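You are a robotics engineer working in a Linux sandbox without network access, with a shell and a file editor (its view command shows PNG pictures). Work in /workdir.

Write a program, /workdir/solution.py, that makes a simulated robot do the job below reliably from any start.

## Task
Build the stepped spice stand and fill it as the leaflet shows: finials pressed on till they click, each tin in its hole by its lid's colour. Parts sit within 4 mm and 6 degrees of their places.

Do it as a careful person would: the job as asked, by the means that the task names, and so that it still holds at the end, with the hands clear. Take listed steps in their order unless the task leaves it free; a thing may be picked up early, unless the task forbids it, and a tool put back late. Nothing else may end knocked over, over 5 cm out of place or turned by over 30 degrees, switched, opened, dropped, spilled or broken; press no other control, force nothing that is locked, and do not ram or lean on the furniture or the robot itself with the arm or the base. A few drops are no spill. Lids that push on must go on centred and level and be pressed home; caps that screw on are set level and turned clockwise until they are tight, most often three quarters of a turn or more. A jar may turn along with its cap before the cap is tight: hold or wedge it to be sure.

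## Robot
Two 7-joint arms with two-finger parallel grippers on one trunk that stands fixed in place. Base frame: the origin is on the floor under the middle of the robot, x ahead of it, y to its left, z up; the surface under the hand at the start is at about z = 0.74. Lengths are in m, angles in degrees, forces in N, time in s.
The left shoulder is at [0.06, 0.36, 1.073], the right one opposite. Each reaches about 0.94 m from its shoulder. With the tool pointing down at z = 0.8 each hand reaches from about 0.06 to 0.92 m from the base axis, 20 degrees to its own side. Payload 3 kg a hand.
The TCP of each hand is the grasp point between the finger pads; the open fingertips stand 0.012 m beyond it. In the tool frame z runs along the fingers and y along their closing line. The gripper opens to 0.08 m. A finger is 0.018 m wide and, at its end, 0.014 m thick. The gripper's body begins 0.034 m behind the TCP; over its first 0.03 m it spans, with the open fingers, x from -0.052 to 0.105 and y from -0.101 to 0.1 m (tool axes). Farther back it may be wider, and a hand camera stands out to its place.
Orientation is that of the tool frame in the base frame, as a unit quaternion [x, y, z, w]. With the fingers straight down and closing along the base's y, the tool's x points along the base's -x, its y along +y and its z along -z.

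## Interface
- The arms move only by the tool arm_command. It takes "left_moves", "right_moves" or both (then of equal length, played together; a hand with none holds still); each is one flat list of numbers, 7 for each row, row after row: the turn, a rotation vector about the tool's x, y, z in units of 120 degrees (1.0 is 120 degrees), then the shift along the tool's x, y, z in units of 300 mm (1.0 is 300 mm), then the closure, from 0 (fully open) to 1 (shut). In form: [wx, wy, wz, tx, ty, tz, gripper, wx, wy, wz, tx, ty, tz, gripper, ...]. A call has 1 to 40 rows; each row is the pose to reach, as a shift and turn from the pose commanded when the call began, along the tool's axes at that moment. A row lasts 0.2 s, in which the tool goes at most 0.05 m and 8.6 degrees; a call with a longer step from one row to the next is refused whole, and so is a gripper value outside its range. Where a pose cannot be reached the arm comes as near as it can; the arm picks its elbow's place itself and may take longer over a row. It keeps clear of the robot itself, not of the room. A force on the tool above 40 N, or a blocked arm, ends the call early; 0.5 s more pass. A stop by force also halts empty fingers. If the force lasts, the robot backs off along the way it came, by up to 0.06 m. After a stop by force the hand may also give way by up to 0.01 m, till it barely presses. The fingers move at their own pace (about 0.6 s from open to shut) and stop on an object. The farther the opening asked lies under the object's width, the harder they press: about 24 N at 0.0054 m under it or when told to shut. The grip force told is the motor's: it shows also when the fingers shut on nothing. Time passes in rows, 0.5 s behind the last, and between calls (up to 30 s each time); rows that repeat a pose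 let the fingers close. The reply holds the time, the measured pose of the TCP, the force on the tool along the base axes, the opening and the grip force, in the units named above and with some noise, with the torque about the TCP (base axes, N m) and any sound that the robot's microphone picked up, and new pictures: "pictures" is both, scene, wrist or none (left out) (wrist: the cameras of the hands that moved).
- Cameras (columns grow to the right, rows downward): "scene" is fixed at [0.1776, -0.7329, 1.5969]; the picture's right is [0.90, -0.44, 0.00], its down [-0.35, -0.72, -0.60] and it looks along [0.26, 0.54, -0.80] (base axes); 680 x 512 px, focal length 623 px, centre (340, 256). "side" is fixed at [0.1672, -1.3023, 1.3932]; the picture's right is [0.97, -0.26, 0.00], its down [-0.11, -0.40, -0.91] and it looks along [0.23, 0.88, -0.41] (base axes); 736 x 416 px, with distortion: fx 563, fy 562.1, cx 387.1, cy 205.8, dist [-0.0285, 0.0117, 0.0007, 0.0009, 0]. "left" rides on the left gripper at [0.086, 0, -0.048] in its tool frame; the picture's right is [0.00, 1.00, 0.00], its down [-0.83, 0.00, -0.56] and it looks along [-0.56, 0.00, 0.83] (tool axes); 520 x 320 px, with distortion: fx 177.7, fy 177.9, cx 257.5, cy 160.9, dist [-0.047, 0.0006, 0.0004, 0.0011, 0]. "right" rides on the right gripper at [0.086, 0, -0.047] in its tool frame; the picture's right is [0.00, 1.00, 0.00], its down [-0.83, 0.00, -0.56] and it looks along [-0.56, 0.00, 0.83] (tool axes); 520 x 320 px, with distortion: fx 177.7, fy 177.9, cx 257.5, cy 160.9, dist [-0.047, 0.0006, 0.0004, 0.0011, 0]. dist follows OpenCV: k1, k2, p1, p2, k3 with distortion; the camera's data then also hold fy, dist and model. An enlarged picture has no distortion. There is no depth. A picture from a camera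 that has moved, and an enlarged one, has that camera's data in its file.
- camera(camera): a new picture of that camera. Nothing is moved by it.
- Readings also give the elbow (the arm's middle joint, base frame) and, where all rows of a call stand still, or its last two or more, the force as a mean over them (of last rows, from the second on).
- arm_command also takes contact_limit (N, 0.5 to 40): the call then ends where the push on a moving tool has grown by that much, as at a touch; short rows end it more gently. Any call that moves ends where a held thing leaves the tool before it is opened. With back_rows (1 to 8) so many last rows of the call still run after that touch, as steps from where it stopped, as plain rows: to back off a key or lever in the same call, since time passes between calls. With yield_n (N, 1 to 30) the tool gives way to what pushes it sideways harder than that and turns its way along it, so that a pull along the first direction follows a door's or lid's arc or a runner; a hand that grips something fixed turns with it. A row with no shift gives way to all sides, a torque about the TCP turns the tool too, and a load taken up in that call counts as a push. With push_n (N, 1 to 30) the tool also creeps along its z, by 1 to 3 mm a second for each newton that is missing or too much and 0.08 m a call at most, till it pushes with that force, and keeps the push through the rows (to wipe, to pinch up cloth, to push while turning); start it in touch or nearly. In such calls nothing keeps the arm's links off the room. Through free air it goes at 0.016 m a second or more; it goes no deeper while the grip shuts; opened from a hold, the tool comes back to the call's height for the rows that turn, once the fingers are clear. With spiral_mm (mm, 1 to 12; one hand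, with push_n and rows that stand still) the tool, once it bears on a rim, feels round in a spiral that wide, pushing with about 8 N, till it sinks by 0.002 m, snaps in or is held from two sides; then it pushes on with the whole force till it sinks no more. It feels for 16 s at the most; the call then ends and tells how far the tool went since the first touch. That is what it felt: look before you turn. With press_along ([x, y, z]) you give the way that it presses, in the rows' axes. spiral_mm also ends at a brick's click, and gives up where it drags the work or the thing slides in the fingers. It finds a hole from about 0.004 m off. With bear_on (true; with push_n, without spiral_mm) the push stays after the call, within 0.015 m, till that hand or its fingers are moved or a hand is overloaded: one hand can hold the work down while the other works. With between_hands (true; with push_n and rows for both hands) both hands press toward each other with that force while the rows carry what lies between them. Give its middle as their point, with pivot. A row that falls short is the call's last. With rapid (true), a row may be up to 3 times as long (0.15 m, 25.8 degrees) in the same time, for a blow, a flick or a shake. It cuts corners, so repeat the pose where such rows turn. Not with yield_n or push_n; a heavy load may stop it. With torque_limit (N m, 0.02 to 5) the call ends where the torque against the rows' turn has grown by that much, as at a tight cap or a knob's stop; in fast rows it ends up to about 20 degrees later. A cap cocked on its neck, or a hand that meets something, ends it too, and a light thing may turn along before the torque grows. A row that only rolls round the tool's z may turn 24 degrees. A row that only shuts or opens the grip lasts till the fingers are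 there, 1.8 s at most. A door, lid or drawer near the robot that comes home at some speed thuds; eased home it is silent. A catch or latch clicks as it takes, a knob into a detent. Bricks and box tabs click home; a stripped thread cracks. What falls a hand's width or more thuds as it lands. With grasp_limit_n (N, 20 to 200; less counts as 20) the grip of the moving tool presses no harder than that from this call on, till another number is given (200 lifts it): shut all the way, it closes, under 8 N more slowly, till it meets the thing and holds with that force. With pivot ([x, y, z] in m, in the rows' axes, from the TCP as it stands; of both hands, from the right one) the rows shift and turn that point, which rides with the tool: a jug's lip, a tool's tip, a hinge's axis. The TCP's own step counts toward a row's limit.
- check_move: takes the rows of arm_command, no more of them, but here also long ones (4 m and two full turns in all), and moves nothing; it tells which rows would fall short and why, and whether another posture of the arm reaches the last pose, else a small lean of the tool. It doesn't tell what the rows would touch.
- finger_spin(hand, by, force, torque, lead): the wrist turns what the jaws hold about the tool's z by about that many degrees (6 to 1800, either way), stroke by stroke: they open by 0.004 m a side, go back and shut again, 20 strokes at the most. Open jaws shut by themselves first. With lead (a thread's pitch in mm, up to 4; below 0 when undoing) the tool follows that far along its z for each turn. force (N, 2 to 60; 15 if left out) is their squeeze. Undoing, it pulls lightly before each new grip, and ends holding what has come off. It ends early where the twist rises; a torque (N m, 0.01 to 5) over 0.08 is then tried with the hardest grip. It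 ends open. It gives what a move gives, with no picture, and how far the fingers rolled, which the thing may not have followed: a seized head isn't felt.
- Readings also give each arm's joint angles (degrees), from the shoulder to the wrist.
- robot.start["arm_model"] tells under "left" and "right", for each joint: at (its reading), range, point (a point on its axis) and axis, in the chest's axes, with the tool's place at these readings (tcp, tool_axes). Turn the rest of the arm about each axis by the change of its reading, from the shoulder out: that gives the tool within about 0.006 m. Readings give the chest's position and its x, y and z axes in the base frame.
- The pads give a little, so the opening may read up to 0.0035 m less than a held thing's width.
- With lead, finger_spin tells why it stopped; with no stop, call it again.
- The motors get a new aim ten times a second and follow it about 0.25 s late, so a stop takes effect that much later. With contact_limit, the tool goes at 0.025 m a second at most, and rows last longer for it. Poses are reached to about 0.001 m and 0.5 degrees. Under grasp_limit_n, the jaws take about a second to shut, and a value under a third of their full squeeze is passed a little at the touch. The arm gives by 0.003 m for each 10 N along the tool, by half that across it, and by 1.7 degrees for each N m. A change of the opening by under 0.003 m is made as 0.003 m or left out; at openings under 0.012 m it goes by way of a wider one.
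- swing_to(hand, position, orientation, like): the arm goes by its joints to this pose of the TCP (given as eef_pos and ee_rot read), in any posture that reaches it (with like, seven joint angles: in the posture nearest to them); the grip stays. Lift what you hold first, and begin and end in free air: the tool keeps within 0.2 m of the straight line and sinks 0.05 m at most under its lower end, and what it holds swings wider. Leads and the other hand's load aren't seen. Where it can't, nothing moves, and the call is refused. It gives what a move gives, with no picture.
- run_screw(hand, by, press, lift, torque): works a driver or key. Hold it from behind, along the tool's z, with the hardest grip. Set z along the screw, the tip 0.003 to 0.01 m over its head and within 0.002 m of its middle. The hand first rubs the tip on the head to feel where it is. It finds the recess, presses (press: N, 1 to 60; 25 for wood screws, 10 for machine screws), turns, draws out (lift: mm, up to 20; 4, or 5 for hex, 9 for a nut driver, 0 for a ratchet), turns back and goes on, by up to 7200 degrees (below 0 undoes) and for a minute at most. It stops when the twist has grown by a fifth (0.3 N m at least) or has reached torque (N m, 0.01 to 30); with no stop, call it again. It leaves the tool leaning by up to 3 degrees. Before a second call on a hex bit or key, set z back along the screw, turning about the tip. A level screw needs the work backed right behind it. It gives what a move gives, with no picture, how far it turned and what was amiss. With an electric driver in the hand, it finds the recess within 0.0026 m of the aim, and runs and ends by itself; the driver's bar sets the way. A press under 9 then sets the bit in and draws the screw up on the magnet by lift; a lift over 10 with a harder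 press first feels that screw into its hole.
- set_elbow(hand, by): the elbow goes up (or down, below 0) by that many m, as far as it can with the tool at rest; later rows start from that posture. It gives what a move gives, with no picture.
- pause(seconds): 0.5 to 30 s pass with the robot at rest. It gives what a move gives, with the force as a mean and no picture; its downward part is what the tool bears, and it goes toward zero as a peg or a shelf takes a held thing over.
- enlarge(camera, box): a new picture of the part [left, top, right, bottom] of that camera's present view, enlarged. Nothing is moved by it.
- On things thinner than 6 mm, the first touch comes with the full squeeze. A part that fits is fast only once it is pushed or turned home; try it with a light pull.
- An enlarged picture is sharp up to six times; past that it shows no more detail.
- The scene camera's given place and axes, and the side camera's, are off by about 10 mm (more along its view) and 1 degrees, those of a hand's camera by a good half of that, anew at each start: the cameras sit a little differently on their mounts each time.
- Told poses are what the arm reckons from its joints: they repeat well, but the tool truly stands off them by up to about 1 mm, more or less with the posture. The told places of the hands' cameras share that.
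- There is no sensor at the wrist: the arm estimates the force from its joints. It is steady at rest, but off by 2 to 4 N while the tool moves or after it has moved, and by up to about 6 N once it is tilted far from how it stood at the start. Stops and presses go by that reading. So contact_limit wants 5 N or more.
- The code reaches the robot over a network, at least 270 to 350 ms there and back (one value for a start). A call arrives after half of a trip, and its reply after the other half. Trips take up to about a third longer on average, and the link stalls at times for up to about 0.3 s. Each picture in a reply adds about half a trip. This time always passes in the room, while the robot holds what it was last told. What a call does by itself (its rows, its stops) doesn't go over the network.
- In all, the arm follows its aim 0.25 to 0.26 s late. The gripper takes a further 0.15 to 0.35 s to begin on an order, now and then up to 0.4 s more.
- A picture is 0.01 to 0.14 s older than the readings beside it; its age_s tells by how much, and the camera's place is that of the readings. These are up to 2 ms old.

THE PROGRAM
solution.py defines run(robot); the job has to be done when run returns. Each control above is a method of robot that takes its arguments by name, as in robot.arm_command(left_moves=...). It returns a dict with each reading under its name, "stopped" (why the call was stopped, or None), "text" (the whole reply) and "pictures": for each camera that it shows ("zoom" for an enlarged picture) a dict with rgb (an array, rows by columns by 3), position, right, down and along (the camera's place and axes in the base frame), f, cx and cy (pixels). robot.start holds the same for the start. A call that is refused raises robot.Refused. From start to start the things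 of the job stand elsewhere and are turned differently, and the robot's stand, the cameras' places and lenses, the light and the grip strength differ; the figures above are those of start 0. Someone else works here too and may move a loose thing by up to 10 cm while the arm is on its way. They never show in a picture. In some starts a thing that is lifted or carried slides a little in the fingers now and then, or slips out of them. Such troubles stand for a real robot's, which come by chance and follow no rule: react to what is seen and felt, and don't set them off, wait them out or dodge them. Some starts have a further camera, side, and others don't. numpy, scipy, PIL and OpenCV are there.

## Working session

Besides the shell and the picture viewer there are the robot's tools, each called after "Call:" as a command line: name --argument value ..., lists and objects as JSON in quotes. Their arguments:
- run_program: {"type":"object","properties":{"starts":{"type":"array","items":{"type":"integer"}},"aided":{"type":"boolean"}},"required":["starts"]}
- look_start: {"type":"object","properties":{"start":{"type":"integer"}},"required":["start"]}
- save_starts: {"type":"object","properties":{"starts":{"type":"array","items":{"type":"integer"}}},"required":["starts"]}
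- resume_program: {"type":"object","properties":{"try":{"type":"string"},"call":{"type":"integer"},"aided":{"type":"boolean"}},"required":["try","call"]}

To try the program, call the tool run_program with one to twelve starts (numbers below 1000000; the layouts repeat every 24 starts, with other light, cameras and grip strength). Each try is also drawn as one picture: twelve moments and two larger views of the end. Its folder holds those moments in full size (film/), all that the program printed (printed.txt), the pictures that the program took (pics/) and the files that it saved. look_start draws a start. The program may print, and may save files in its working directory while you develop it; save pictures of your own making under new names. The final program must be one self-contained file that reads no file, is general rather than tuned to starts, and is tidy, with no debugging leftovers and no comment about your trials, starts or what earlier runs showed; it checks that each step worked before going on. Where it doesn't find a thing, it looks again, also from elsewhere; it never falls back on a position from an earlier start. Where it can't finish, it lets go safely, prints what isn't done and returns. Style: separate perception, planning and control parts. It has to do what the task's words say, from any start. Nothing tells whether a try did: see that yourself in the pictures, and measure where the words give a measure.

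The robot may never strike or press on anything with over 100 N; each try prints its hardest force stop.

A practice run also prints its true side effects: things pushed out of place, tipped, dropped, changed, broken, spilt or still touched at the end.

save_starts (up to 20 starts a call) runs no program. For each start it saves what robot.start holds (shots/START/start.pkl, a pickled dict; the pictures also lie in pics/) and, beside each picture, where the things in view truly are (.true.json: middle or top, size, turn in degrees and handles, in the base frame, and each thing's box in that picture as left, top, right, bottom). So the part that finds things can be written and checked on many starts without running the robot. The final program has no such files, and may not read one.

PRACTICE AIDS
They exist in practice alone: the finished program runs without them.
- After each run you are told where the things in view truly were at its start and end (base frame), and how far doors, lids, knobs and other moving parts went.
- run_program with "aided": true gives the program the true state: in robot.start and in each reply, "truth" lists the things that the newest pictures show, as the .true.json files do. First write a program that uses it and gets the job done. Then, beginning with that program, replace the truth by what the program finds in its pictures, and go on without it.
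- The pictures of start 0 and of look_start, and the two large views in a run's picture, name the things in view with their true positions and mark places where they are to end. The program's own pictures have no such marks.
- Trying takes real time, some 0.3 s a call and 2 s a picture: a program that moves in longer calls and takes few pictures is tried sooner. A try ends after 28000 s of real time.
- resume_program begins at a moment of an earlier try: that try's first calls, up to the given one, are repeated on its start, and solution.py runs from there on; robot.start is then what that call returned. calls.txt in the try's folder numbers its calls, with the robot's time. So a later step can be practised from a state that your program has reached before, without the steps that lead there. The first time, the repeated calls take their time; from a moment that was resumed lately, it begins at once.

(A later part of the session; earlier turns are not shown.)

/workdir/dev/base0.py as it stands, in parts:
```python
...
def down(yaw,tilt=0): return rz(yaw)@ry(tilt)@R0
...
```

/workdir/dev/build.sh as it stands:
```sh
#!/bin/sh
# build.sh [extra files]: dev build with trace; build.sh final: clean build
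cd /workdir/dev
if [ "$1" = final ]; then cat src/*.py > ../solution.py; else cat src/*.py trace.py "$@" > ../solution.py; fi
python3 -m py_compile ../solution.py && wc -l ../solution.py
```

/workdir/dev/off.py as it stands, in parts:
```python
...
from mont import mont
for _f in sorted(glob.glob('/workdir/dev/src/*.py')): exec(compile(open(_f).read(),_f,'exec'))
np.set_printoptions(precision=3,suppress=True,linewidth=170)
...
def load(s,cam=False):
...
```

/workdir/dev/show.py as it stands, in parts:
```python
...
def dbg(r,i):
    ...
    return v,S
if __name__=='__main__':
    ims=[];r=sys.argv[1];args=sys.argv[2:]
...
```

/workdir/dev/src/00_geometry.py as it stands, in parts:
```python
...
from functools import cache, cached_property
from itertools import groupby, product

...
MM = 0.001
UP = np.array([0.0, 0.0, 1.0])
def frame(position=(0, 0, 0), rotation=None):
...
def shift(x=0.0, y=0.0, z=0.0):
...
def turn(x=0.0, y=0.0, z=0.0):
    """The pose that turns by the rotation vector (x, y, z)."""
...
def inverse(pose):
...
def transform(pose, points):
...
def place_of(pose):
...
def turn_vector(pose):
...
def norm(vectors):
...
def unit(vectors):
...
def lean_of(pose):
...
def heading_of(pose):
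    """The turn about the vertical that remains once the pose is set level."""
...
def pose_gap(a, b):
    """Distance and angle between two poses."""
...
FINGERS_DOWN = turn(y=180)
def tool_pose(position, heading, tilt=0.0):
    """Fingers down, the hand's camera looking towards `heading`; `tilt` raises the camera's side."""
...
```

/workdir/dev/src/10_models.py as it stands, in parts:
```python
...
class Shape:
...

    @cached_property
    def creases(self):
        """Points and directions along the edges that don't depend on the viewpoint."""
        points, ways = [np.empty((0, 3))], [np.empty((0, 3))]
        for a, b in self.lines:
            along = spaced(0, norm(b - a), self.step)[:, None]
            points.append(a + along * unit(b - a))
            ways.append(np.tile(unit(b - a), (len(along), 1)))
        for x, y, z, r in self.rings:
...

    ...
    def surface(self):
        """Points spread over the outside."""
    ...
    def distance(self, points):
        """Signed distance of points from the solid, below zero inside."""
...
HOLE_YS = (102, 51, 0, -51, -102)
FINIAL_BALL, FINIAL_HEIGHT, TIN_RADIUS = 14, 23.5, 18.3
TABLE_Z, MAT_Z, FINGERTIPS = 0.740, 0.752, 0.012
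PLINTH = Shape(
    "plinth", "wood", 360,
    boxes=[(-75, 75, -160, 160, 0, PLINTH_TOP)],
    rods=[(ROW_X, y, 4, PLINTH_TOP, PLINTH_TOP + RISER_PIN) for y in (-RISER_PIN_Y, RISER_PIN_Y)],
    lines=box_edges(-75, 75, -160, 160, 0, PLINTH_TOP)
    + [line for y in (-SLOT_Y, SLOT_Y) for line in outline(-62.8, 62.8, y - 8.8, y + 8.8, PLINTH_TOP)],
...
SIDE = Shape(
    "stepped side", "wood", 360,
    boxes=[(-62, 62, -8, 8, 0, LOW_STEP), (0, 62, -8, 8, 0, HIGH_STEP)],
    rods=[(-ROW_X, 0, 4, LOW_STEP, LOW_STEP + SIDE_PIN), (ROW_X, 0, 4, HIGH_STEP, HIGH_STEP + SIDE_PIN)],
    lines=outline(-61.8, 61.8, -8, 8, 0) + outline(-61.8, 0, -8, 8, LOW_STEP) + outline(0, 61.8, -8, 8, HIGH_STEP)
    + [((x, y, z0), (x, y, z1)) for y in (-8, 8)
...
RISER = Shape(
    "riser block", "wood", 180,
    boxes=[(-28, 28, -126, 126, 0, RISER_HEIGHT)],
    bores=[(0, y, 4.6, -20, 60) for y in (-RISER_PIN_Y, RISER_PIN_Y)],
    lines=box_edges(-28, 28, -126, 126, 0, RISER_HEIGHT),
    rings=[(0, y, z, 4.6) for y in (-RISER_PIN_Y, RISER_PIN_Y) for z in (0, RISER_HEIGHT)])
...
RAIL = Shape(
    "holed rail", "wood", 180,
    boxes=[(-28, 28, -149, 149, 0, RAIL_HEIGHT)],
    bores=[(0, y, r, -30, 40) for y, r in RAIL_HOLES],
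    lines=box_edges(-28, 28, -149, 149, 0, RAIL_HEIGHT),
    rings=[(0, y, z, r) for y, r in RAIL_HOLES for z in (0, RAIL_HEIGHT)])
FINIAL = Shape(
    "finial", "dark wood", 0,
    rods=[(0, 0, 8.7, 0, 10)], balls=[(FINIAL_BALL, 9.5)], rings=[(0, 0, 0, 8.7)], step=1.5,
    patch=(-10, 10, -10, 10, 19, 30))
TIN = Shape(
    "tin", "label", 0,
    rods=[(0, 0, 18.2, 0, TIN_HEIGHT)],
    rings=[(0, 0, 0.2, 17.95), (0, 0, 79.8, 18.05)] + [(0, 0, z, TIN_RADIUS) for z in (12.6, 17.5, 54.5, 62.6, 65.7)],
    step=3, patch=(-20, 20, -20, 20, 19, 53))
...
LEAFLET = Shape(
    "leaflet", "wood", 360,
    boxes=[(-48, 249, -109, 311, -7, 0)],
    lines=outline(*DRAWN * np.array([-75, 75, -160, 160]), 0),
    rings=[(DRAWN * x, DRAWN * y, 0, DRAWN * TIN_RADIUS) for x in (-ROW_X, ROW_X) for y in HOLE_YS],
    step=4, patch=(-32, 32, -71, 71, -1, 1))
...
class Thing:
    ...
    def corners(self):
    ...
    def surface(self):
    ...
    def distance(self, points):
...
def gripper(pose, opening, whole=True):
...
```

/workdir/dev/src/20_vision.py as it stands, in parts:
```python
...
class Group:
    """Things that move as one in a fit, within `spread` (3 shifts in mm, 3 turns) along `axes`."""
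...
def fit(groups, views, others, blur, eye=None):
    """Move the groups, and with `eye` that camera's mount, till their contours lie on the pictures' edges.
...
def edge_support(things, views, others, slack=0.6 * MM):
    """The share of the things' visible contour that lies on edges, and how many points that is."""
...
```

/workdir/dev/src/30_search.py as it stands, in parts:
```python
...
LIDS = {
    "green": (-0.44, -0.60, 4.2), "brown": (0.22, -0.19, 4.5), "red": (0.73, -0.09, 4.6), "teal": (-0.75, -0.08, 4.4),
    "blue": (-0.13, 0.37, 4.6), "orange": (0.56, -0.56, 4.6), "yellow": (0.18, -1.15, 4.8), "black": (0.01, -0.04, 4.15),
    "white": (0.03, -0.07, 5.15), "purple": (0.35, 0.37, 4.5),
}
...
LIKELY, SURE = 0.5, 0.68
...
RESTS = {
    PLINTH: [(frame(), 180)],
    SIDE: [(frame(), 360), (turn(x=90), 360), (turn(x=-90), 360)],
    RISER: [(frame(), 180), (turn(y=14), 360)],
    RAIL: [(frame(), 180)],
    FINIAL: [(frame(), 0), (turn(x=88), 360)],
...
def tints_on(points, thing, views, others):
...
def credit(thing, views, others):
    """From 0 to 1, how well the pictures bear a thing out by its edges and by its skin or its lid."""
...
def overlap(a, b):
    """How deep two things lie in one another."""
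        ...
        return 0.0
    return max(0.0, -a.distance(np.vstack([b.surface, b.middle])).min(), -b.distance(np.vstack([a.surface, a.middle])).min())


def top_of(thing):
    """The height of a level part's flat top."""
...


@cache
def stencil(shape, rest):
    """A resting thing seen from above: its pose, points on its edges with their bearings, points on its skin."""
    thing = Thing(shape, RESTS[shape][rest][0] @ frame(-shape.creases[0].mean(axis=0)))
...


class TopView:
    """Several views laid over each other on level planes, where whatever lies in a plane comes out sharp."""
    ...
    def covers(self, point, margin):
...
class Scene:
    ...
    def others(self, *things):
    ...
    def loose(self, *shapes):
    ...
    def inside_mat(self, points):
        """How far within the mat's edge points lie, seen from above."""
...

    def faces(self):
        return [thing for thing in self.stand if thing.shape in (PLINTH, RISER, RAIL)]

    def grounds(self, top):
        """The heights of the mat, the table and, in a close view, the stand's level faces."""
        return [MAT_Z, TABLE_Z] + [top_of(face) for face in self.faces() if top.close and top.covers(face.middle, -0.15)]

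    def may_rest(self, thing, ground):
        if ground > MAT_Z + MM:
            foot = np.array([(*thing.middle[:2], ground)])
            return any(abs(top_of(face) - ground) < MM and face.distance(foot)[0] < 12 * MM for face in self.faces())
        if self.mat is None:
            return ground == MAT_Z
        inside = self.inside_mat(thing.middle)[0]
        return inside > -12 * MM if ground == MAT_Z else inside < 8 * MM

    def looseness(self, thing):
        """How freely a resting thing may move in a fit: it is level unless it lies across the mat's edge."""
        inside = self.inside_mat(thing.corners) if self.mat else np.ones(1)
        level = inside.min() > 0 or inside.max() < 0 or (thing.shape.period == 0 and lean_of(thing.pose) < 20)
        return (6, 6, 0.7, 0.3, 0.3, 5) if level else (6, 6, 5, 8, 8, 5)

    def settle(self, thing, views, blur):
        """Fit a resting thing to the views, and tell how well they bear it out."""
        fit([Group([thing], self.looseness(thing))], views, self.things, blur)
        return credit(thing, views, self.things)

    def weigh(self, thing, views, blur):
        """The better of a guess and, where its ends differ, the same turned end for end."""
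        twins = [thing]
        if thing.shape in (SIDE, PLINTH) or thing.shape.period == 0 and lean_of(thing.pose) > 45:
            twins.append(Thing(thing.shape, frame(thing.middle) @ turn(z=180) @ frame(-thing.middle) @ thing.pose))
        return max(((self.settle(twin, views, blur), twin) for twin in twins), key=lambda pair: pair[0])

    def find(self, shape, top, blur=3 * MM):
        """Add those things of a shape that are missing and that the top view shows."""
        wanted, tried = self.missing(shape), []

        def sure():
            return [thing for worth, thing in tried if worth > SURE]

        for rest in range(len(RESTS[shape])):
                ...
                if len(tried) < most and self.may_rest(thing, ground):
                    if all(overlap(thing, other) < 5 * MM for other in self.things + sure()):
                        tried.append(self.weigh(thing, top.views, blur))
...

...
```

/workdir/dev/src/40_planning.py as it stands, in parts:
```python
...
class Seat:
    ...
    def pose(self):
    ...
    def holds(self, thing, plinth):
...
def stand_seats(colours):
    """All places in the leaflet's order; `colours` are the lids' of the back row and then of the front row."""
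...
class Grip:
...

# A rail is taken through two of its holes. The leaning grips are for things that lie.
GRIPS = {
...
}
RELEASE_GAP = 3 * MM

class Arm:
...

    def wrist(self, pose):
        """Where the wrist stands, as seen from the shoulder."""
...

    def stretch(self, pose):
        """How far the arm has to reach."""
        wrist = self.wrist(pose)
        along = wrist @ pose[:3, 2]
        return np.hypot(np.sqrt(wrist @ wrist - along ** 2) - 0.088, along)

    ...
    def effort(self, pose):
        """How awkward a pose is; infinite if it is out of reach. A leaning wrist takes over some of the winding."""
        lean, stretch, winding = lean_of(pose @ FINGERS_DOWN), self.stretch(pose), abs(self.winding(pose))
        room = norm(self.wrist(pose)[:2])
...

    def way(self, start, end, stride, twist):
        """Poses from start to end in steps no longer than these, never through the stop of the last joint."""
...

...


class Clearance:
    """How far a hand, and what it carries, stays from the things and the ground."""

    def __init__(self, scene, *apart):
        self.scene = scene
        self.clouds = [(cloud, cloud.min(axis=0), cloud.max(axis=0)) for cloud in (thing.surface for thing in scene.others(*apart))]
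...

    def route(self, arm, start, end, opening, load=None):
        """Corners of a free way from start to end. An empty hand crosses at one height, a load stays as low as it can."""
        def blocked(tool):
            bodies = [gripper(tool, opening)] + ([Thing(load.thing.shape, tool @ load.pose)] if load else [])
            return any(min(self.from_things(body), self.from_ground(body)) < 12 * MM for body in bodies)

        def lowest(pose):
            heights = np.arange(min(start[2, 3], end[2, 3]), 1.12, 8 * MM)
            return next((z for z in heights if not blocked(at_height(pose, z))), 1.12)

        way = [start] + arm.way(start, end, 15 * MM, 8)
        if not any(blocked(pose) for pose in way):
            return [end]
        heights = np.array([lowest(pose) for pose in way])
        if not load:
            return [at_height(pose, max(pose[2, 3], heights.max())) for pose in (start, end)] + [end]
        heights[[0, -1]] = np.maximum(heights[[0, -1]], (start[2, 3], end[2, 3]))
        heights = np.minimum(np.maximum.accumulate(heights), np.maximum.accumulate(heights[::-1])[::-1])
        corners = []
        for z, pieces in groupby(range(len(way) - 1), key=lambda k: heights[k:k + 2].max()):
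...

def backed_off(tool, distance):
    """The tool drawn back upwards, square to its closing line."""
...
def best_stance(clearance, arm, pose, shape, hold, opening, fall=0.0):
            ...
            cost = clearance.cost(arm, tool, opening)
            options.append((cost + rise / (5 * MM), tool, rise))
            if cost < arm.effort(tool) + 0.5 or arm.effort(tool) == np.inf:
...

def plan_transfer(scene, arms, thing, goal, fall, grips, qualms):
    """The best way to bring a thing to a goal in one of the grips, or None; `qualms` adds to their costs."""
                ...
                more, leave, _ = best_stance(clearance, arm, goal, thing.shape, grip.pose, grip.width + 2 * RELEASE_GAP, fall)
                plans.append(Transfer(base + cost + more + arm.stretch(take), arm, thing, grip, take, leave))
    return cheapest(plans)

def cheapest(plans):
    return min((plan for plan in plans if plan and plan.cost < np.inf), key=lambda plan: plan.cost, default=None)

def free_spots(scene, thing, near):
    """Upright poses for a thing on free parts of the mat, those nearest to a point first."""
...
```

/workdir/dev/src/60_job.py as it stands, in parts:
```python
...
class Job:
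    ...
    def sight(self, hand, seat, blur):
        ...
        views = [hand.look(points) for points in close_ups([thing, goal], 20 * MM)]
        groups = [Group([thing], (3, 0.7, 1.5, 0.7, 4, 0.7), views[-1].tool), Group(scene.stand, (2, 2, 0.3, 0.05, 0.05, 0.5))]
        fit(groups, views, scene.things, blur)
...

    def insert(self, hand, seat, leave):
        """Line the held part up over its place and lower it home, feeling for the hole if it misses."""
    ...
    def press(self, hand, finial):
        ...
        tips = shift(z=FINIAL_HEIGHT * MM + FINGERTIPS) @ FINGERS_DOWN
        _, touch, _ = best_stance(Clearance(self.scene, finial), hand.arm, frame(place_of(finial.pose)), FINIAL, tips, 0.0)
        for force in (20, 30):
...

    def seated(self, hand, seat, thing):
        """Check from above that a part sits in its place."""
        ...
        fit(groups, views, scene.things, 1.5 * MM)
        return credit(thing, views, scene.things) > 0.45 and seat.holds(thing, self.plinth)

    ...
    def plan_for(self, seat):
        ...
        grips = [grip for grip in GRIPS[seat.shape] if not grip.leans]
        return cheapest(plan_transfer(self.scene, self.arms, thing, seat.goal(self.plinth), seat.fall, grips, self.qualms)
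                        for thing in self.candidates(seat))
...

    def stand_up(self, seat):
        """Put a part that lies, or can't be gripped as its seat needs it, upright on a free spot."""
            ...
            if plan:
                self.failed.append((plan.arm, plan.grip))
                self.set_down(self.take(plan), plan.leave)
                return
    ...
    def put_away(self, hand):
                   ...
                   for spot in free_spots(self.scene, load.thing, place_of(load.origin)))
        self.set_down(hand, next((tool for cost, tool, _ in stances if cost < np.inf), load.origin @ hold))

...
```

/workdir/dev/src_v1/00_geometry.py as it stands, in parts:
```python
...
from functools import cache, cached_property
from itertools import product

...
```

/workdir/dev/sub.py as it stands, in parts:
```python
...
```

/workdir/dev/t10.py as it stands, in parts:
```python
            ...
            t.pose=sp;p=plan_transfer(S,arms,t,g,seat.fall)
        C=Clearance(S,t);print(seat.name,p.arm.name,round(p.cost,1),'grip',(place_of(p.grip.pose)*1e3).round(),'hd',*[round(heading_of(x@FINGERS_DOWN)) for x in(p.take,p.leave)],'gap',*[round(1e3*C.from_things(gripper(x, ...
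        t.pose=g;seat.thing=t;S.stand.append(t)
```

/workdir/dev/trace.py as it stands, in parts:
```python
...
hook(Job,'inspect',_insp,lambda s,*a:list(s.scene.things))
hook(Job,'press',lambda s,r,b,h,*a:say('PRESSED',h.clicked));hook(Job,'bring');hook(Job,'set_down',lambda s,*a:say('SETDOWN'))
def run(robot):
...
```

View /tmp/a.png

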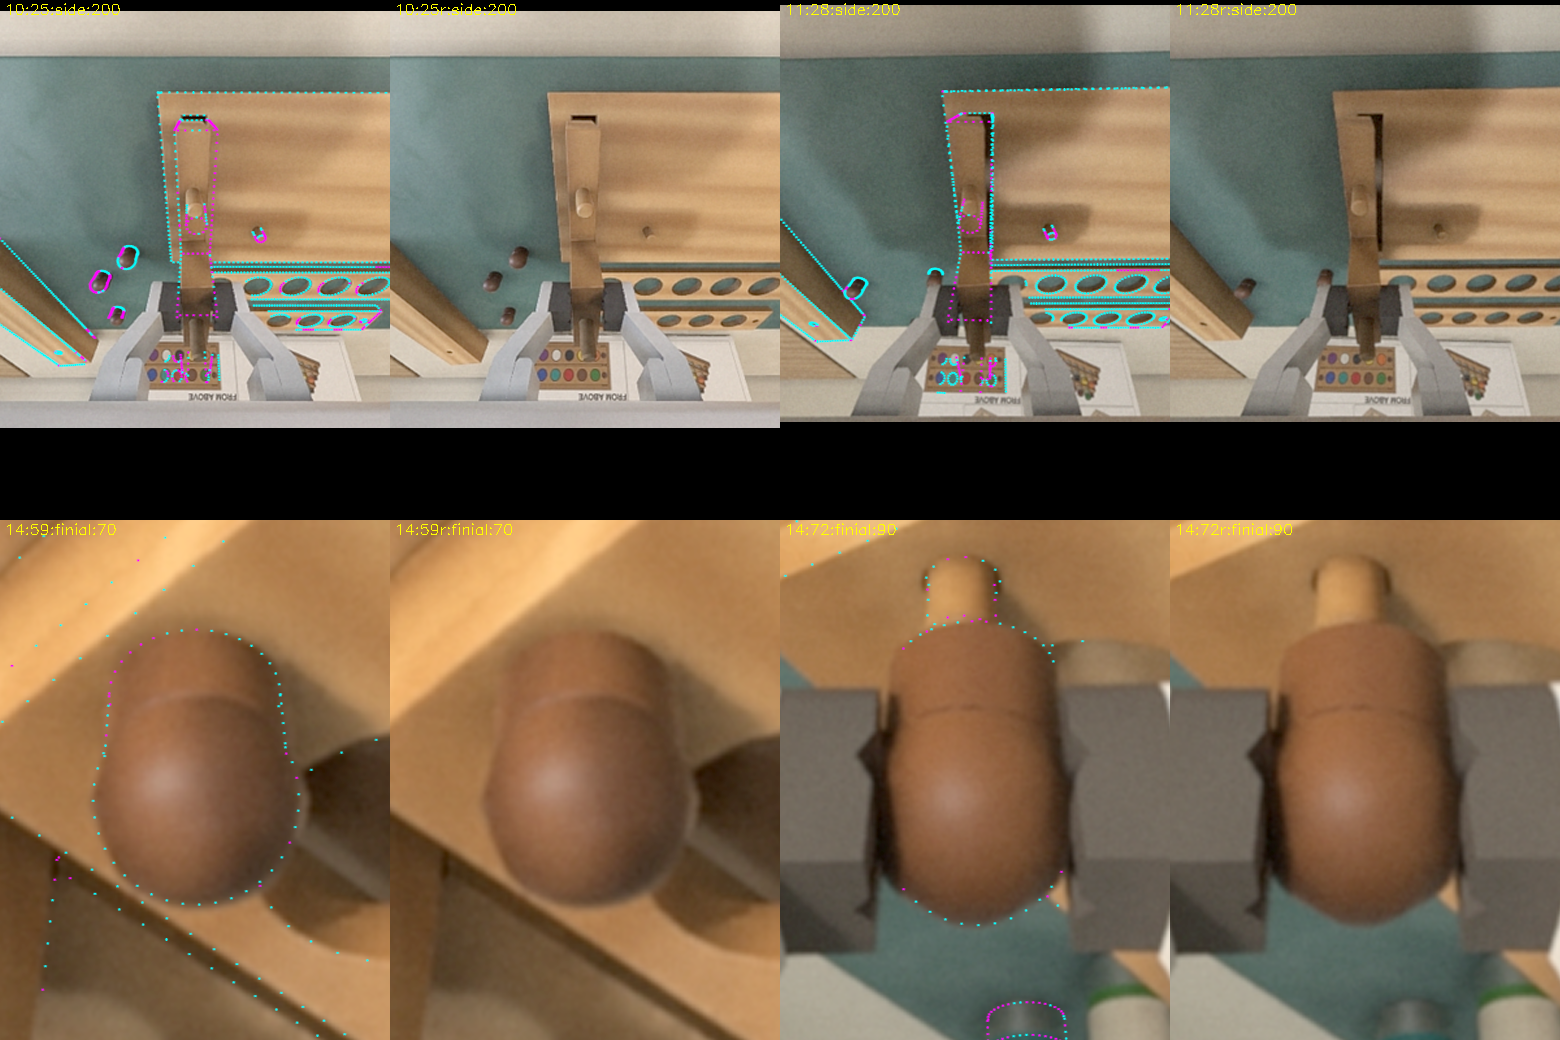

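```bash
cd /workdir/dev; cat off.py | head -20; cat > /tmp/t1.py <<'E'
import sys;sys.path.insert(0,'/workdir/dev')
from show import *
for r,i in (('016_start10',25),('016_start11',28)):
    v,S=dbg(r,i);t=min(S.loose(SIDE),key=lambda t:norm(t.middle-place_of(v.tool)))
    base=v.tool@inverse(GRIPS[SIDE][0].pose);res=[]
    for dz,dx in product((0,5,10,15),(-10,-5,0,5,10)):
        t.pose=v.tool@shift(dx*MM,0,dz*MM)@inverse(v.tool)@base
        fit([Group([t],(3,.7,3,.7,4,.7),v.tool)],[v],S.things,3*MM)
        d=inverse(v.tool)@t.pose@GRIPS[SIDE][0].pose
        res.append((round(edge_support([t],[v],S.things)[0],2),dz,dx,(place_of(d)*1e3).round(1),turn_vector(d).round(1)))
    for x in sorted(res,key=lambda x:-x[0])[:6]: print(r,*x)
import collections
for r in sorted(glob.glob('/workdir/runs/01[56]_*')):
    out=collections.defaultdict(list);sup=[]
    for f in sorted(glob.glob(r+'/dbg/*'))[20:76]:
        if not any(k in f for k in('take','seated','sight')): continue
        v,S=dbg(r.split('/')[-1],f.split('/')[-1][:3]);t=min(S.things,key=lambda t:norm(t.middle-place_of(v.tool)))
        if t.shape is FINIAL:
            T=tints_on(transform(t.pose,t.shape.skin_points),t,[v],S.things);sup.append(edge_support([t],[v],S.things)[0])
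            if len(T): out[f.split('_')[-1][:-4]].append(np.median(T,axis=0))
    if sup: print(r[-11:],*[(k,np.mean(x,axis=0).round(2).tolist()) for k,x in out.items()],'min edge',round(min(sup),2))
E
python3 /tmp/t1.py
```

```text
"""offline helpers"""
import sys,glob,pickle,json,time
sys.path.insert(0,'/workdir')
from mont import mont
for _f in sorted(glob.glob('/workdir/dev/src/*.py')): exec(compile(open(_f).read(),_f,'exec'))
np.set_printoptions(precision=3,suppress=True,linewidth=170)
STARTS=[0,2,4,5,9,10,11,14,15,17,19,23]
def truth(s):
    T={}
    for c in ['scene','side','left','right']:
        for t in json.load(open(f'/workdir/shots/{s}/pics/000_{c}.true.json'))['things']: T[(t['name'],tuple(t['centre']))]=t
    return list(T.values())
def load(s,cam=False):
    L=pickle.load(open(f'/workdir/runs/007_start{s}/log.pkl','rb'));d=pickle.load(open(f'/workdir/shots/{s}/start.pkl','rb'))
    eyes={}
    for a in('left','right'):
        T=frame(d[a+'_eef_pos'],Rotation.from_quat(d[a+'_ee_rot']).as_matrix())
        eyes[a]=Eye(inverse(T)@camera_pose(d['pictures'][a]))
    V={}
    for l in L: V.setdefault((l['arm'],l['tag']),[]).append(View(l['pic'],eyes[l['arm']],.08))
016_start10 0.61 15 -5 [-0.6  0.2 16.1] [ 1.  -0.1 -1. ]
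016_start10 0.6 15 0 [-0.4  0.2 15.8] [ 0.9 -0.3 -1. ]
016_start10 0.59 10 -5 [-0.3  0.3 15.6] [ 0.9 -0.4 -1.1]
016_start10 0.59 10 0 [-0.1  0.3 15.3] [ 0.9 -0.6 -1.1]
016_start10 0.57 15 5 [ 0.8  0.3 14.9] [ 0.8  0.9 -1. ]
016_start10 0.52 10 5 [ 1.6  0.4 13.8] [ 0.6  0.3 -1.2]
016_start11 0.64 15 0 [ 0.  -0.6 16.8] [ 2.2  0.7 -0.7]
016_start11 0.63 10 0 [ 1.2 -0.4 14.8] [ 2.2 -0.4 -0.7]
016_start11 0.63 15 -5 [ 0.  -0.6 16.8] [ 2.1  0.7 -0.7]
016_start11 0.63 15 5 [ 1.3 -0.4 14.8] [ 2.2 -0.4 -0.7]
016_start11 0.62 10 5 [ 1.4 -0.4 14.7] [ 2.2 -0.4 -0.7]
016_start11 0.53 15 -10 [-7.2 -0.7 16.8] [ 1.2  2.1 -0.8]
/015_start1 ('take', [0.31, -0.16, 4.06]) ('sight', [0.28, -0.12, 3.96]) ('seated', [0.3, -0.17, 4.07]) min edge 0.0
/015_start2 ('take', [0.26, -0.2, 4.22]) ('sight', [0.25, -0.18, 3.95]) ('seated', [0.3, -0.23, 4.21]) min edge 0.0
/015_start3 ('take', [0.28, -0.22, 4.08]) ('sight', [0.28, -0.23, 3.99]) ('seated', [0.3, -0.26, 4.13]) min edge 0.0
/015_start5 ('take', [0.22, -0.15, 4.27]) ('sight', [0.2, -0.12, 4.06]) ('seated', [0.23, -0.16, 4.18]) min edge 0.65
/015_start6 ('take', [0.21, -0.17, 4.21]) ('sight', [0.21, -0.15, 4.04]) ('seated', [0.24, -0.18, 4.22]) min edge 0.0
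/015_start7 ('take', [0.31, -0.26, 4.06]) ('sight', [0.29, -0.23, 4.02]) ('seated', [0.31, -0.27, 4.13]) min edge 0.0
/015_start8 ('take', [0.27, -0.18, 4.05]) ('sight', [0.25, -0.22, 3.79]) ('seated', [0.32, -0.24, 3.94]) min edge 0.78
/015_start9 ('take', [0.27, -0.21, 3.91]) ('sight', [0.15, -0.12, 3.74]) ('seated', [0.23, -0.18, 3.99]) min edge 0.78
016_start10 ('take', [0.29, -0.2, 4.16]) ('sight', [0.27, -0.15, 3.91]) ('seated', [0.32, -0.22, 4.2]) min edge 0.73
016_start11 ('take', [0.27, -0.23, 3.98]) ('sight', [0.29, -0.23, 3.69]) ('seated', [0.33, -0.27, 3.93]) min edge 0.57
016_start12 ('take', [0.17, -0.21, 4.19]) ('sight', [0.14, -0.15, 4.06]) ('seated', [0.21, -0.22, 4.23]) min edge 0.0
016_start13 ('take', [0.25, -0.26, 3.96]) ('sight', [0.26, -0.26, 3.64]) ('seated', [0.32, -0.29, 3.86]) min edge 0.0
016_start14 ('take', [0.36, -0.3, 4.0]) ('sight', [0.38, -0.29, 3.82]) ('seated', [0.37, -0.34, 4.06]) min edge 0.52
016_start15 ('take', [0.19, -0.16, 3.91]) ('sight', [0.18, -0.16, 3.5]) ('seated', [0.24, -0.22, 3.79]) min edge 0.71
016_start16 ('take', [0.28, -0.32, 3.93]) ('sight', [0.29, -0.32, 3.77]) ('seated', [0.35, -0.36, 3.9]) min edge 0.0
016_start17 ('take', [0.27, -0.22, 4.03]) ('sight', [0.25, -0.19, 3.88]) ('seated', [0.3, -0.22, 4.13]) min edge 0.7
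016_start18 ('take', [0.24, -0.23, 4.12]) ('sight', [0.27, -0.23, 3.76]) ('seated', [0.29, -0.26, 4.04]) min edge 0.0
/016_start3 ('take', [0.29, -0.22, 4.1]) ('sight', [0.29, -0.23, 4.0]) ('seated', [0.31, -0.27, 4.16]) min edge 0.78
/016_start8 ('take', [0.28, -0.2, 4.01]) ('sight', [0.26, -0.2, 3.73]) ('seated', [0.33, -0.24, 3.93]) min edge 0.0
```

```bash
cd /workdir/dev; cat > /tmp/t2.py <<'E'
import sys;sys.path.insert(0,'/workdir/dev')
from show import *
import collections,multiprocessing as mp
def one(r):
    out=[]
    for f in sorted(glob.glob(r+'/dbg/*')):
        k=f.split('_')[-1][:-4]
        if k not in('take','seated','sight'): continue
        v,S=dbg(r.split('/')[-1],f.split('/')[-1][:3])
        c=[t for t in S.things if t.shape in(TIN,FINIAL,SIDE) and norm((t.middle-place_of(v.tool))[:2])<.02]
        if not c: continue
        t=min(c,key=lambda t:norm(t.middle-place_of(v.tool)))
        e,n=edge_support([t],[v],S.things);out.append(((t.shape.name,k),e,n,credit(t,[v],S.things),f[-30:]))
        if k=='sight' and t.shape is not SIDE:pass
        if k=='seated' and t.shape is not SIDE:
            seats=[s for s in stand_seats(list(LIDS)) if s.shape is t.shape]
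            P=[S.stand[0].pose@s.pose for s in seats];P=[p for p in P if all(norm(place_of(p)-place_of(o.pose))>.01 for o in S.things)]
            if P:
                g=Thing(t.shape,min(P,key=lambda p:norm(place_of(p)-place_of(t.pose))))
                fit([Group([g],(1,1,.7,.5,.5,.5))],[v],S.things,1.5*MM);e,n=edge_support([g],[v],S.things)
                if n>12: out.append(((t.shape.name,'EMPTY'),e,n,credit(g,[v],S.things),f[-30:]))
    return out
D=collections.defaultdict(list)
for o in mp.Pool(4).map(one,sorted(glob.glob('/workdir/runs/01[56]_*'))):
    for x in o: D[x[0]].append(x[1:])
for k,x in sorted(D.items()):
    a=np.array([y[:3] for y in x]);print(k,len(a),'edge',np.percentile(a[:,0],[0,2,10,50,90,100]).round(2),'count',np.percentile(a[:,1],[0,10,50]).round(),'credit',np.percentile(a[:,2],[0,2,50,100]).round(2))
E
nproc; python3 /tmp/t2.py
```

```text
2
('finial', 'EMPTY') 33 edge [0.03 0.03 0.04 0.16 0.38 0.45] count [13. 15. 40.] credit [0.01 0.02 0.1  0.45]
('finial', 'seated') 110 edge [0.65 0.71 0.75 0.86 0.93 0.96] count [40. 51. 60.] credit [0.33 0.56 0.86 0.96]
('finial', 'sight') 153 edge [0.52 0.58 0.72 0.84 0.94 1.  ] count [23. 25. 26.] credit [0.47 0.51 0.84 1.  ]
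('finial', 'take') 77 edge [0.66 0.72 0.82 0.89 0.94 0.96] count [59. 60. 60.] credit [0.66 0.72 0.89 0.96]
('stepped side', 'seated') 40 edge [0.55 0.59 0.62 0.7  0.74 0.81] count [176. 178. 181.] credit [0.55 0.56 0.7  0.81]
('stepped side', 'sight') 81 edge [0.43 0.58 0.63 0.71 0.76 0.83] count [134. 142. 153.] credit [0.43 0.58 0.71 0.83]
('stepped side', 'take') 44 edge [0.74 0.74 0.76 0.81 0.85 0.88] count [182. 184. 188.] credit [0.74 0.74 0.81 0.88]
('tin', 'EMPTY') 167 edge [0.03 0.05 0.06 0.12 0.26 0.38] count [ 50.  83. 107.] credit [0.01 0.01 0.03 0.24]
('tin', 'seated') 184 edge [0.57 0.68 0.75 0.85 0.9  0.94] count [120. 127. 130.] credit [0.57 0.68 0.85 0.94]
('tin', 'sight') 374 edge [0.52 0.59 0.72 0.83 0.88 0.93] count [141. 160. 170.] credit [0.52 0.59 0.83 0.93]
('tin', 'take') 206 edge [0.54 0.67 0.74 0.81 0.88 0.93] count [189. 210. 213.] credit [0.54 0.67 0.81 0.93]
```

```bash
cd /workdir/dev; cat > /tmp/ed.py <<'E'
import sys;sys.path.insert(0,'/workdir/dev')
from sub import *
sub('00','from itertools import groupby, product','from itertools import product')
cut('40','    def route(self','def backed_off','''    def route(self, arm, start, end, opening, load=None):
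        """Corners of a way from start to end: up, across at the lowest height that is free, and down."""
        def blocked(tool):
            bodies = [gripper(tool, opening)]
            if load:
                bodies += [Thing(load.thing.shape, shift(z=-sag) @ tool @ load.pose) for sag in (0, self.SAG)]
            return any(min(self.from_things(body), self.from_ground(body)) < 12 * MM for body in bodies)

        way = [start] + arm.way(start, end, 15 * MM, 8)
        if not any(blocked(pose) for pose in way):
            return [end]
        height = min(start[2, 3], end[2, 3])
        for pose in way:
            while height < 1.12 and blocked(shift(z=height - pose[2, 3]) @ pose):
                height += 6 * MM
        return [shift(z=max(0.0, height - pose[2, 3])) @ pose for pose in (start, end)] + [end]


''')
sub('40','''    """How far a hand, and what it carries, stays from the things and the ground."""
''','''    """How far a hand, and what it carries, stays from the things and the ground."""

    SAG = 12 * MM  # room under a load, in case it slides in the fingers
''')
cut('40','    def wrist(self, pose):','        along = wrist','''    def stretch(self, pose):
        """How far the wrist stands from the shoulder."""
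        wrist = place_of(pose) - 0.207 * pose[:3, 2] - self.shoulder
''')
cut('40','        lean, stretch, winding','    def way(','''        lean, winding = lean_of(pose @ FINGERS_DOWN), abs(self.winding(pose))
        far, near = self.stretch(pose), self.stretch(shift(z=45 * MM) @ pose)
        if far > 0.70 or near < 0.195 or winding > 140 + 0.6 * lean or lean > 52:
            return np.inf
        return (winding / 130) ** 2 + max(0.0, far - 0.66, 0.217 - near) / 0.02 + 8 * abs(pose[2, 1])

''')
cut('40','# A rail is taken','RELEASE_GAP','''# A rail is taken through two of its holes. Grips at 45 degrees stand up a thing that lies, those at 90 only shift it.
GRIPS = {
    SIDE: [Grip.at((12, 0, 66), 0, 16, 6), Grip.at((12, 0, 66), 180, 16, 6, 1)]
    + [Grip.at((31, 0, 66), 90 * way, 62, 6, 3) for way in (1, -1)]
    + [Grip.at((31, -8 * way, 58), 90 * way, 62, 6, 2, -45) for way in (1, -1)]
    + [Grip.at((31, -6 * way, 52), 90 * way * flip, 62, 6, 2, -90 * flip) for way, flip in product((1, -1), repeat=2)],
    RISER: [Grip.at((0, 0, 23), 90, 56, 7)],
    RAIL: [Grip.at((0, y, 14.2), 0, 66, 6, abs(y) / 25) for y in (0, -51, 51)],
    FINIAL: [Grip.at((0, 0, FINIAL_BALL + 3), 0, 18.9, 6), Grip.at((-6.5, 0, FINIAL_BALL), 0, 18.9, 6, 2, -45)]
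    + [Grip.at((-4 * flip, 0, FINIAL_BALL), 0, 18.9, 5, 2, -90 * flip) for flip in (1, -1)],
    TIN: [Grip.at((0, 0, z), 0, 36.6, 6, cost) for z, cost in ((59, 0), (68, 0.3), (77, 0.8))]
    + [Grip.at((x, 0, 65), 0, 36.6, 6, 2 - x / 9, -45) for x in (0, -9)]
    + [Grip.at((-6.5 * flip, 0, z), 0, 36.6, 5, 2 + abs(z - 40) / 30, -90 * flip) for z in (40, 12, 68) for flip in (1, -1)],
}
''')
sub('40','plans.append(Transfer(base + cost + more + arm.stretch(take), arm, thing, grip, take, leave))',
 '''length = arm.stretch(take) + 2 * pose_gap(take, leave)[0]
                plans.append(Transfer(base + cost + more + length, arm, thing, grip, take, leave))''')
cut('40','def free_spots',None,'''def free_spots(scene, thing, near, rest=0):
    """Poses in which a thing could rest on free parts of the mat: many near a point, and fewer farther off."""
    pose = turn(z=heading_of(scene.stand[0].pose)) @ stencil(thing.shape, rest)[0]
    reach = norm(transform(pose, thing.shape.corners)[:, :2]).max()
    taken = np.vstack([other.surface[::3, :2] for other in scene.others(thing)])
    spans = [np.arange(-half, half, 15 * MM) for half in scene.mat.shape.high[:2]]
    spots = transform(scene.mat.pose, [(x, y, 0) for x, y in product(*spans)])
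    spots = [spot for spot in spots[scene.inside_mat(spots) > reach] if norm(taken - spot[:2]).min() > reach + 8 * MM]
    spots.sort(key=lambda spot: norm(spot[:2] - near[:2]))
    return [frame(spots[k * k]) @ pose for k in range(int(np.sqrt(len(spots))))]


def plan_roll(scene, arms, thing):
    """The best way to roll a round thing that lies a little towards the free side, under the shut fingertips."""
    clearance, across = Clearance(scene, thing), unit(np.cross(thing.pose[:3, 2], UP))
    stroke = max((shift(*side * 32 * MM * across) for side in (1, -1)),
                 key=lambda move: clearance.from_things(Thing(thing.shape, move @ thing.pose), 40 * MM))
    top, plans = thing.middle + thing.shape.high[0] * UP, []
    for arm, heading, tilt in product(arms, range(0, 360, 30), (0, -12, 12, -25, 25)):
        touch = tool_pose(top, heading, tilt) @ shift(z=-FINGERTIPS)
        cost = abs(tilt) / 10 + abs(touch[:3, 0] @ across) + sum(clearance.cost(arm, tool, 0.0) for tool in (touch, stroke @ touch))
        plans.append(Transfer(cost, arm, thing, None, touch, stroke @ touch))
    return cheapest(plans)
''')
# perception
cut('30','    def faces(self):','    def settle(','''    def faces(self):
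        """The stand's parts, each with the height of a level face of it."""
        return [(thing, thing.pose[2, 3] + box[5]) for thing in self.stand for box in thing.shape.boxes]

    def grounds(self, top):
        """The heights of the mat, the table and, in a close view, the stand's level faces."""
        heights = {round(z, 3) for part, z in self.faces() if top.close and top.covers(part.middle, -0.15)}
        return [MAT_Z, TABLE_Z] + [z for z in heights if not any(0 < z - other < 3 * MM for other in heights)]

    def may_rest(self, thing, ground):
        if ground > MAT_Z + MM:
            foot = thing.surface[thing.surface[:, 2] < ground + 2 * MM] - (0, 0, 2 * MM)
            return any(abs(z - ground) < 3 * MM and part.distance(foot).min() < MM for part, z in self.faces())
        if self.mat is None:
            return ground == MAT_Z
        inside = self.inside_mat(thing.middle)[0]
        return inside > -12 * MM if ground == MAT_Z else inside < 8 * MM

    def looseness(self, thing):
        """How freely a resting thing may move in a fit: it is level unless it lies across the mat's edge or the stand."""
        inside = self.inside_mat(thing.corners) if self.mat else np.ones(1)
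        level = inside.min() > 0 or inside.max() < 0 or (thing.shape.period == 0 and lean_of(thing.pose) < 20)
        if thing not in self.stand and thing.shape is not LEAFLET and thing.corners[:, 2].min() > MAT_Z + 8 * MM:
            level = False
        return (6, 6, 0.7, 0.3, 0.3, 5) if level else (6, 6, 5, 8, 8, 5)

''')
cut('30','def top_of(thing):','@cache\ndef stencil','')
cut('30','    def weigh(self','    def find(self','''    def weigh(self, thing, views, blur):
        """The best of a guess and of its look-alikes: the same turned end for end or, for a rail, a hole or two along."""
        def best(twins):
            return max(((self.settle(twin, views, blur), twin) for twin in twins), key=lambda pair: pair[0])

        twins = [thing]
        if thing.shape in (SIDE, PLINTH) or thing.shape.period == 0 and lean_of(thing.pose) > 45:
            twins.append(Thing(thing.shape, frame(thing.middle) @ turn(z=180) @ frame(-thing.middle) @ thing.pose))
        worth, thing = best(twins)
        if thing.shape is RAIL and 0.3 < worth < 0.85:
            return best([Thing(RAIL, thing.pose @ shift(y=y * MM)) for y in HOLE_YS])
        return worth, thing

''')
sub('30','''    def find(self, shape, top''','''    def fit_held(self, thing, tool, views, blur):
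        """Fit a held thing, which may have slid down between the pads, and tell how well its edges match."""
        best, held = (-1.0, thing.pose), thing.pose
        for slide in (0, 6, 12, 18):
            if best[0] < SURE:
                thing.pose = shift(z=-slide * MM) @ held
                fit([Group([thing], (3, 0.7, 1.5 + slide / 4, 0.7, 4, 0.7), tool)], views, self.things, blur)
                support = edge_support([thing], views, self.things)[0] - slide / 200
                best = max(best, (support, thing.pose), key=lambda pair: pair[0])
        support, thing.pose = best
        return support

    def find(self, shape, top''')
cut('60','        groups = [Group([thing], (3, 0.7, 1.5','    def insert(','''        if scene.fit_held(thing, views[-1].tool, views, blur) < 0.45:
            raise Trouble(f"the {thing.name} isn't in the fingers as it was", thing.middle)
        hand.load.pose = inverse(views[-1].tool) @ thing.pose
        fit([Group(scene.stand, (2, 2, 0.3, 0.05, 0.05, 0.5))], views, scene.things, blur)
        if guides:
            fit([Group([guide], (0.5, 0.5, 0.1, 0.2, 0.2, 0.2)) for guide in guides], views, scene.things, 0.7 * MM)
        support, count = edge_support(scene.stand, views, scene.things)
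        if support < 0.4 and count > 30:
            raise Trouble("the stand isn't where it was", self.plinth.middle)

''')
sub('60','return credit(thing, views, scene.things) > 0.45 and seat.holds(thing, self.plinth)','return edge_support([thing], views, scene.things)[0] > 0.48 and seat.holds(thing, self.plinth)')
sub('60','''    def seated(self''','''    def roll(self, plan):
        """Roll a thing away from what it lies against, and look where it has come to rest."""
        hand = self.hands[plan.arm.name]
        hand.closure = 1.0
        self.go(hand, shift(z=20 * MM) @ plan.take)
        hand.set_opening(0.0)
        hand.creep([shift(z=-6 * MM) @ plan.take], 1.5 * MM, 5)
        stroke = plan.leave @ inverse(plan.take)
        hand.follow(hand.arm.way(hand.aim.pose, stroke @ hand.aim.pose, 4 * MM, 2), push_n=5)
        hand.travel([shift(z=40 * MM) @ plan.leave], 10 * MM)
        self.search(plan.thing.middle)

    def seated(self''')
cut('60','    def stand_up(self','        self.failed.append((plan.arm, plan.grip))\n        hand = self.take','''    def rearrange(self, thing):
        """Make a part easier to take: stand it on a free spot, else lay it there, else roll it clear."""
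        for rest in range(len(RESTS[thing.shape])):
            plan = cheapest(plan_transfer(self.scene, self.arms, thing, spot, 0.0, GRIPS[thing.shape], self.qualms)
                            for spot in free_spots(self.scene, thing, thing.middle, rest))
            if plan:
                self.failed.append((plan.arm, plan.grip))
                return self.set_down(self.take(plan), plan.leave)
        plan = thing.shape.period == 0 and lean_of(thing.pose) > 45 and plan_roll(self.scene, self.arms, thing)
        if not plan:
            raise Trouble(f"no way to take the {thing.name}", thing.middle)
        return self.roll(plan)

    def carry_to(self, seat):
        """Bring a loose part to its seat, by way of a free spot if need be. Returns the hand and the part."""
        plan = self.plan_for(seat)
        for _ in range(3):
            if plan is None and self.candidates(seat):
                self.rearrange(self.candidates(seat)[0])
                plan = self.plan_for(seat)
        if plan is None:
            raise Trouble(f"no way to bring the {seat.name} to its place", self.plinth.middle)
''')
sub('trace.py',"hook(Job,'bring');","hook(Job,'bring');hook(Job,'roll',lambda s,r,b,p:say('ROLLED',p.thing.name,p.arm.name,tw(p.take),tw(p.leave)[:3]));")
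E
python3 /tmp/ed.py; ./build.sh; cat > /tmp/t3.py <<'E'
import sys;sys.path.insert(0,'/workdir/dev')
from show import *
arms=[Arm(n,(0,0,1.073)) for n in('right','left')]
q=lambda a,g:0
def ladder(S,t):
    t0=time.time()
    for rest in range(len(RESTS[t.shape])):
        p=cheapest(plan_transfer(S,arms,t,sp,0.,GRIPS[t.shape],q) for sp in free_spots(S,t,t.middle,rest))
        if p: return f'rest {rest} {p.arm.name} grip {GRIPS[t.shape].index(p.grip)} cost {p.cost:.1f} to {place_of(p.leave).round(2)} {time.time()-t0:.1f}s'
    p=t.shape.period==0 and plan_roll(S,arms,t)
    return (f'roll {p.arm.name} {p.cost:.1f} lean {lean_of(p.take@FINGERS_DOWN):.0f} {place_of(p.leave)-place_of(p.take)}' if p else 'NONE')+f' {time.time()-t0:.1f}s'
if __name__=='__main__':
  v,S=dbg('016_start13',122)
  for t in S.loose(TIN):
    if lean_of(t.pose)>45: print(t.name,t.middle,ladder(S,t))
  v,S=dbg('016_start1',50);V=[dbg('016_start1',i)[0] for i in(50,51,52)]
  r=S.loose(RAIL)[0];S.things.remove(r);w,t=S.weigh(r,V,3*MM);print(w,t.middle,lean_of(t.pose))
  for ids,c in(((47,48,49),(.53,-.05)),((62,63,64),(.48,-.05))):
    v,S=dbg('016_start1',ids[0]);V=[dbg('016_start1',i)[0] for i in ids];t0=time.time()
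    S.find(RAIL,TopView(V,c,(.19,.22),S.loose(LEAFLET)));print([(t.middle,lean_of(t.pose),credit(t,V,S.things)) for t in S.loose(RAIL)],time.time()-t0)
E
python3 /tmp/t3.py
```

```text
1739 ../solution.py
blue tin [0.326 0.273 0.757] rest 0 left grip 3 cost 3.8 to [0.36 0.16 0.82] 6.6s
orange tin [0.513 0.041 0.77 ] roll left 3.7 lean 12 [0.031 0.006 0.   ] 11.4s
0.8561609602062374 [ 0.544 -0.053  0.802] 17.532053022877637
[(array([ 0.423, -0.048,  0.807]), 0.4574346189029844, np.float64(0.744727136680603))] 3.9636518955230713
[(array([ 0.484, -0.1  ,  0.832]), 7.567166152737185, np.float64(0.8708040737497045))] 3.0439770221710205
```

```bash
cd /workdir/dev; cat > /tmp/ed.py <<'E'
import sys;sys.path.insert(0,'/workdir/dev')
from sub import *
sub('10','''    @cached_property
    def skin_points(self):''','''    @cached_property
    def bulk(self):
        """Points over the outside and, at half height, inside."""
        core = np.vstack([self.surface[::4] * (1, 1, 0) + self.middle * UP, self.middle])
        return np.vstack([self.surface, core[self.distance(core) < -3 * MM]])

    @cached_property
    def skin_points(self):''')
cut('30','    return max(0.0, -a.distance(np.vstack','\n\n\n@cache','''    return max(0.0, -a.distance(transform(b.pose, b.shape.bulk)).min(), -b.distance(transform(a.pose, a.shape.bulk)).min())''')
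sub('30','if all(overlap(thing, other) < 5 * MM for other','if all(overlap(thing, other) < 4.4 * MM for other')
sub('30','RAIL: [(frame(), 180)],','RAIL: [(frame(), 180), (turn(x=16), 360)],')
cut('40','def plan_transfer','def cheapest','''def plan_transfer(scene, arms, thing, goals, fall, grips, qualms):
    """The best way to bring a thing to one of the goals in one of the grips, or None; `qualms` adds to their costs."""
    clearance, best = Clearance(scene, thing), None
    for arm, grip in product(arms, grips):
        base = grip.cost + qualms(arm, grip)
        if best is None or base < best.cost:
            cost, take = best_stance(clearance, arm, thing.pose, thing.shape, grip.pose, grip.wide)
            for goal in goals:
                so_far = base + cost + arm.stretch(take) + 3 * norm(place_of(goal) - place_of(thing.pose))
                if so_far < (best.cost if best else np.inf):
                    more, leave = best_stance(clearance, arm, goal, thing.shape, grip.pose, grip.width + 2 * RELEASE_GAP, fall)
                    best = cheapest([best, Transfer(so_far + more, arm, thing, grip, take, leave)])
    return best


''')
sub('40','options.append((cost + rise / (5 * MM), tool, rise))','options.append((cost + rise / (5 * MM), tool))')
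sub('60','_, touch, _ = best_stance','_, touch = best_stance')
sub('60','for cost, tool, _ in stances','for cost, tool in stances')
sub('60','thing, seat.goal(self.plinth), seat.fall, grips','thing, [seat.goal(self.plinth)], seat.fall, grips')
cut('60','            plan = cheapest(plan_transfer(self.scene, self.arms, thing, spot','            if plan:','''            spots = free_spots(self.scene, thing, thing.middle, rest)
            plan = plan_transfer(self.scene, self.arms, thing, spots, 0.0, GRIPS[thing.shape], self.qualms)
''')
sub('/tmp/t3.py','cheapest(plan_transfer(S,arms,t,sp,0.,GRIPS[t.shape],q) for sp in free_spots(S,t,t.middle,rest))','plan_transfer(S,arms,t,free_spots(S,t,t.middle,rest),0.,GRIPS[t.shape],q)')
E
python3 /tmp/ed.py; ./build.sh; python3 /tmp/t3.py
```

```text
1746 ../solution.py
blue tin [0.326 0.273 0.757] rest 0 left grip 3 cost 3.8 to [0.36 0.16 0.82] 0.8s
orange tin [0.513 0.041 0.77 ] roll left 3.7 lean 12 [0.031 0.006 0.   ] 1.4s
0.8561609602062374 [ 0.544 -0.053  0.802] 17.532053022877637
[(array([ 0.497, -0.044,  0.817]), 17.54535618160161, np.float64(0.7214944590552343))] 4.672476530075073
[(array([ 0.484, -0.1  ,  0.832]), 7.567166152737185, np.float64(0.8708040737497045))] 3.646083354949951
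```

```bash
cd /workdir/dev; cat > /tmp/t4.py <<'E'
import sys;sys.path.insert(0,'/workdir/dev')
from show import *
ids,c=(47,48,49),(.53,-.05)
v,S=dbg('016_start1',ids[0]);V=[dbg('016_start1',i)[0] for i in ids]
o=S.weigh
def w(t,views,b):
    m=t.middle;l=lean_of(t.pose);r=o(t,views,b);print(m,round(l),'->',round(r[0],2),r[1].middle,round(lean_of(r[1].pose)),round(max(overlap(r[1],x) for x in S.things)*1e3,1));return r
S.weigh=w
S.find(RAIL,TopView(V,c,(.19,.22),S.loose(LEAFLET)))
E
python3 /tmp/t4.py
```

```text
[ 0.423 -0.047  0.806] 0 -> 0.74 [ 0.423 -0.048  0.807] 0 4.5
[ 0.425 -0.05   0.816] 0 -> 0.74 [ 0.423 -0.048  0.807] 0 4.5
[ 0.545 -0.055  0.816] 0 -> 0.72 [ 0.497 -0.044  0.817] 18 0.1
[ 0.423 -0.092  0.816] 0 -> 0.75 [ 0.423 -0.048  0.807] 0 4.5
[ 0.413 -0.012  0.816] 0 -> 0.46 [ 0.411 -0.011  0.801] 9 5.5
```

```bash
cd /workdir/dev; cat >> /tmp/t4.py <<'E'
r=S.loose(RAIL)[0];S.things.remove(r)
for y in HOLE_YS:
    t=Thing(RAIL,r.pose@shift(y=y*MM));w=S.settle(t,V,3*MM);print(y,round(w,2),t.middle,round(lean_of(t.pose)),[np.round(edge_support([t],[v],S.things),2) for v in V],S.looseness(t))
E
python3 /tmp/t4.py | tail -5
```

```text
102 0.62 [ 0.401 -0.026  0.847] 17 [array([  0.56, 271.2 ]), array([  0.74, 217.55]), array([  0.6 , 272.55])] (6, 6, 5, 8, 8, 5)
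51 0.69 [ 0.449 -0.035  0.832] 17 [array([  0.6 , 335.56]), array([  0.79, 286.97]), array([  0.68, 334.99])] (6, 6, 5, 8, 8, 5)
0 0.72 [ 0.497 -0.044  0.817] 18 [array([  0.63, 396.89]), array([  0.83, 352.16]), array([  0.72, 393.81])] (6, 6, 5, 8, 8, 5)
-51 0.89 [ 0.544 -0.053  0.802] 18 [array([  0.82, 417.57]), array([  0.94, 418.26]), array([  0.92, 408.71])] (6, 6, 0.7, 0.3, 0.3, 5)
-102 0.7 [ 0.592 -0.062  0.787] 18 [array([  0.64, 372.67]), array([  0.73, 391.41]), array([  0.72, 384.75])] (6, 6, 5, 8, 8, 5)
```

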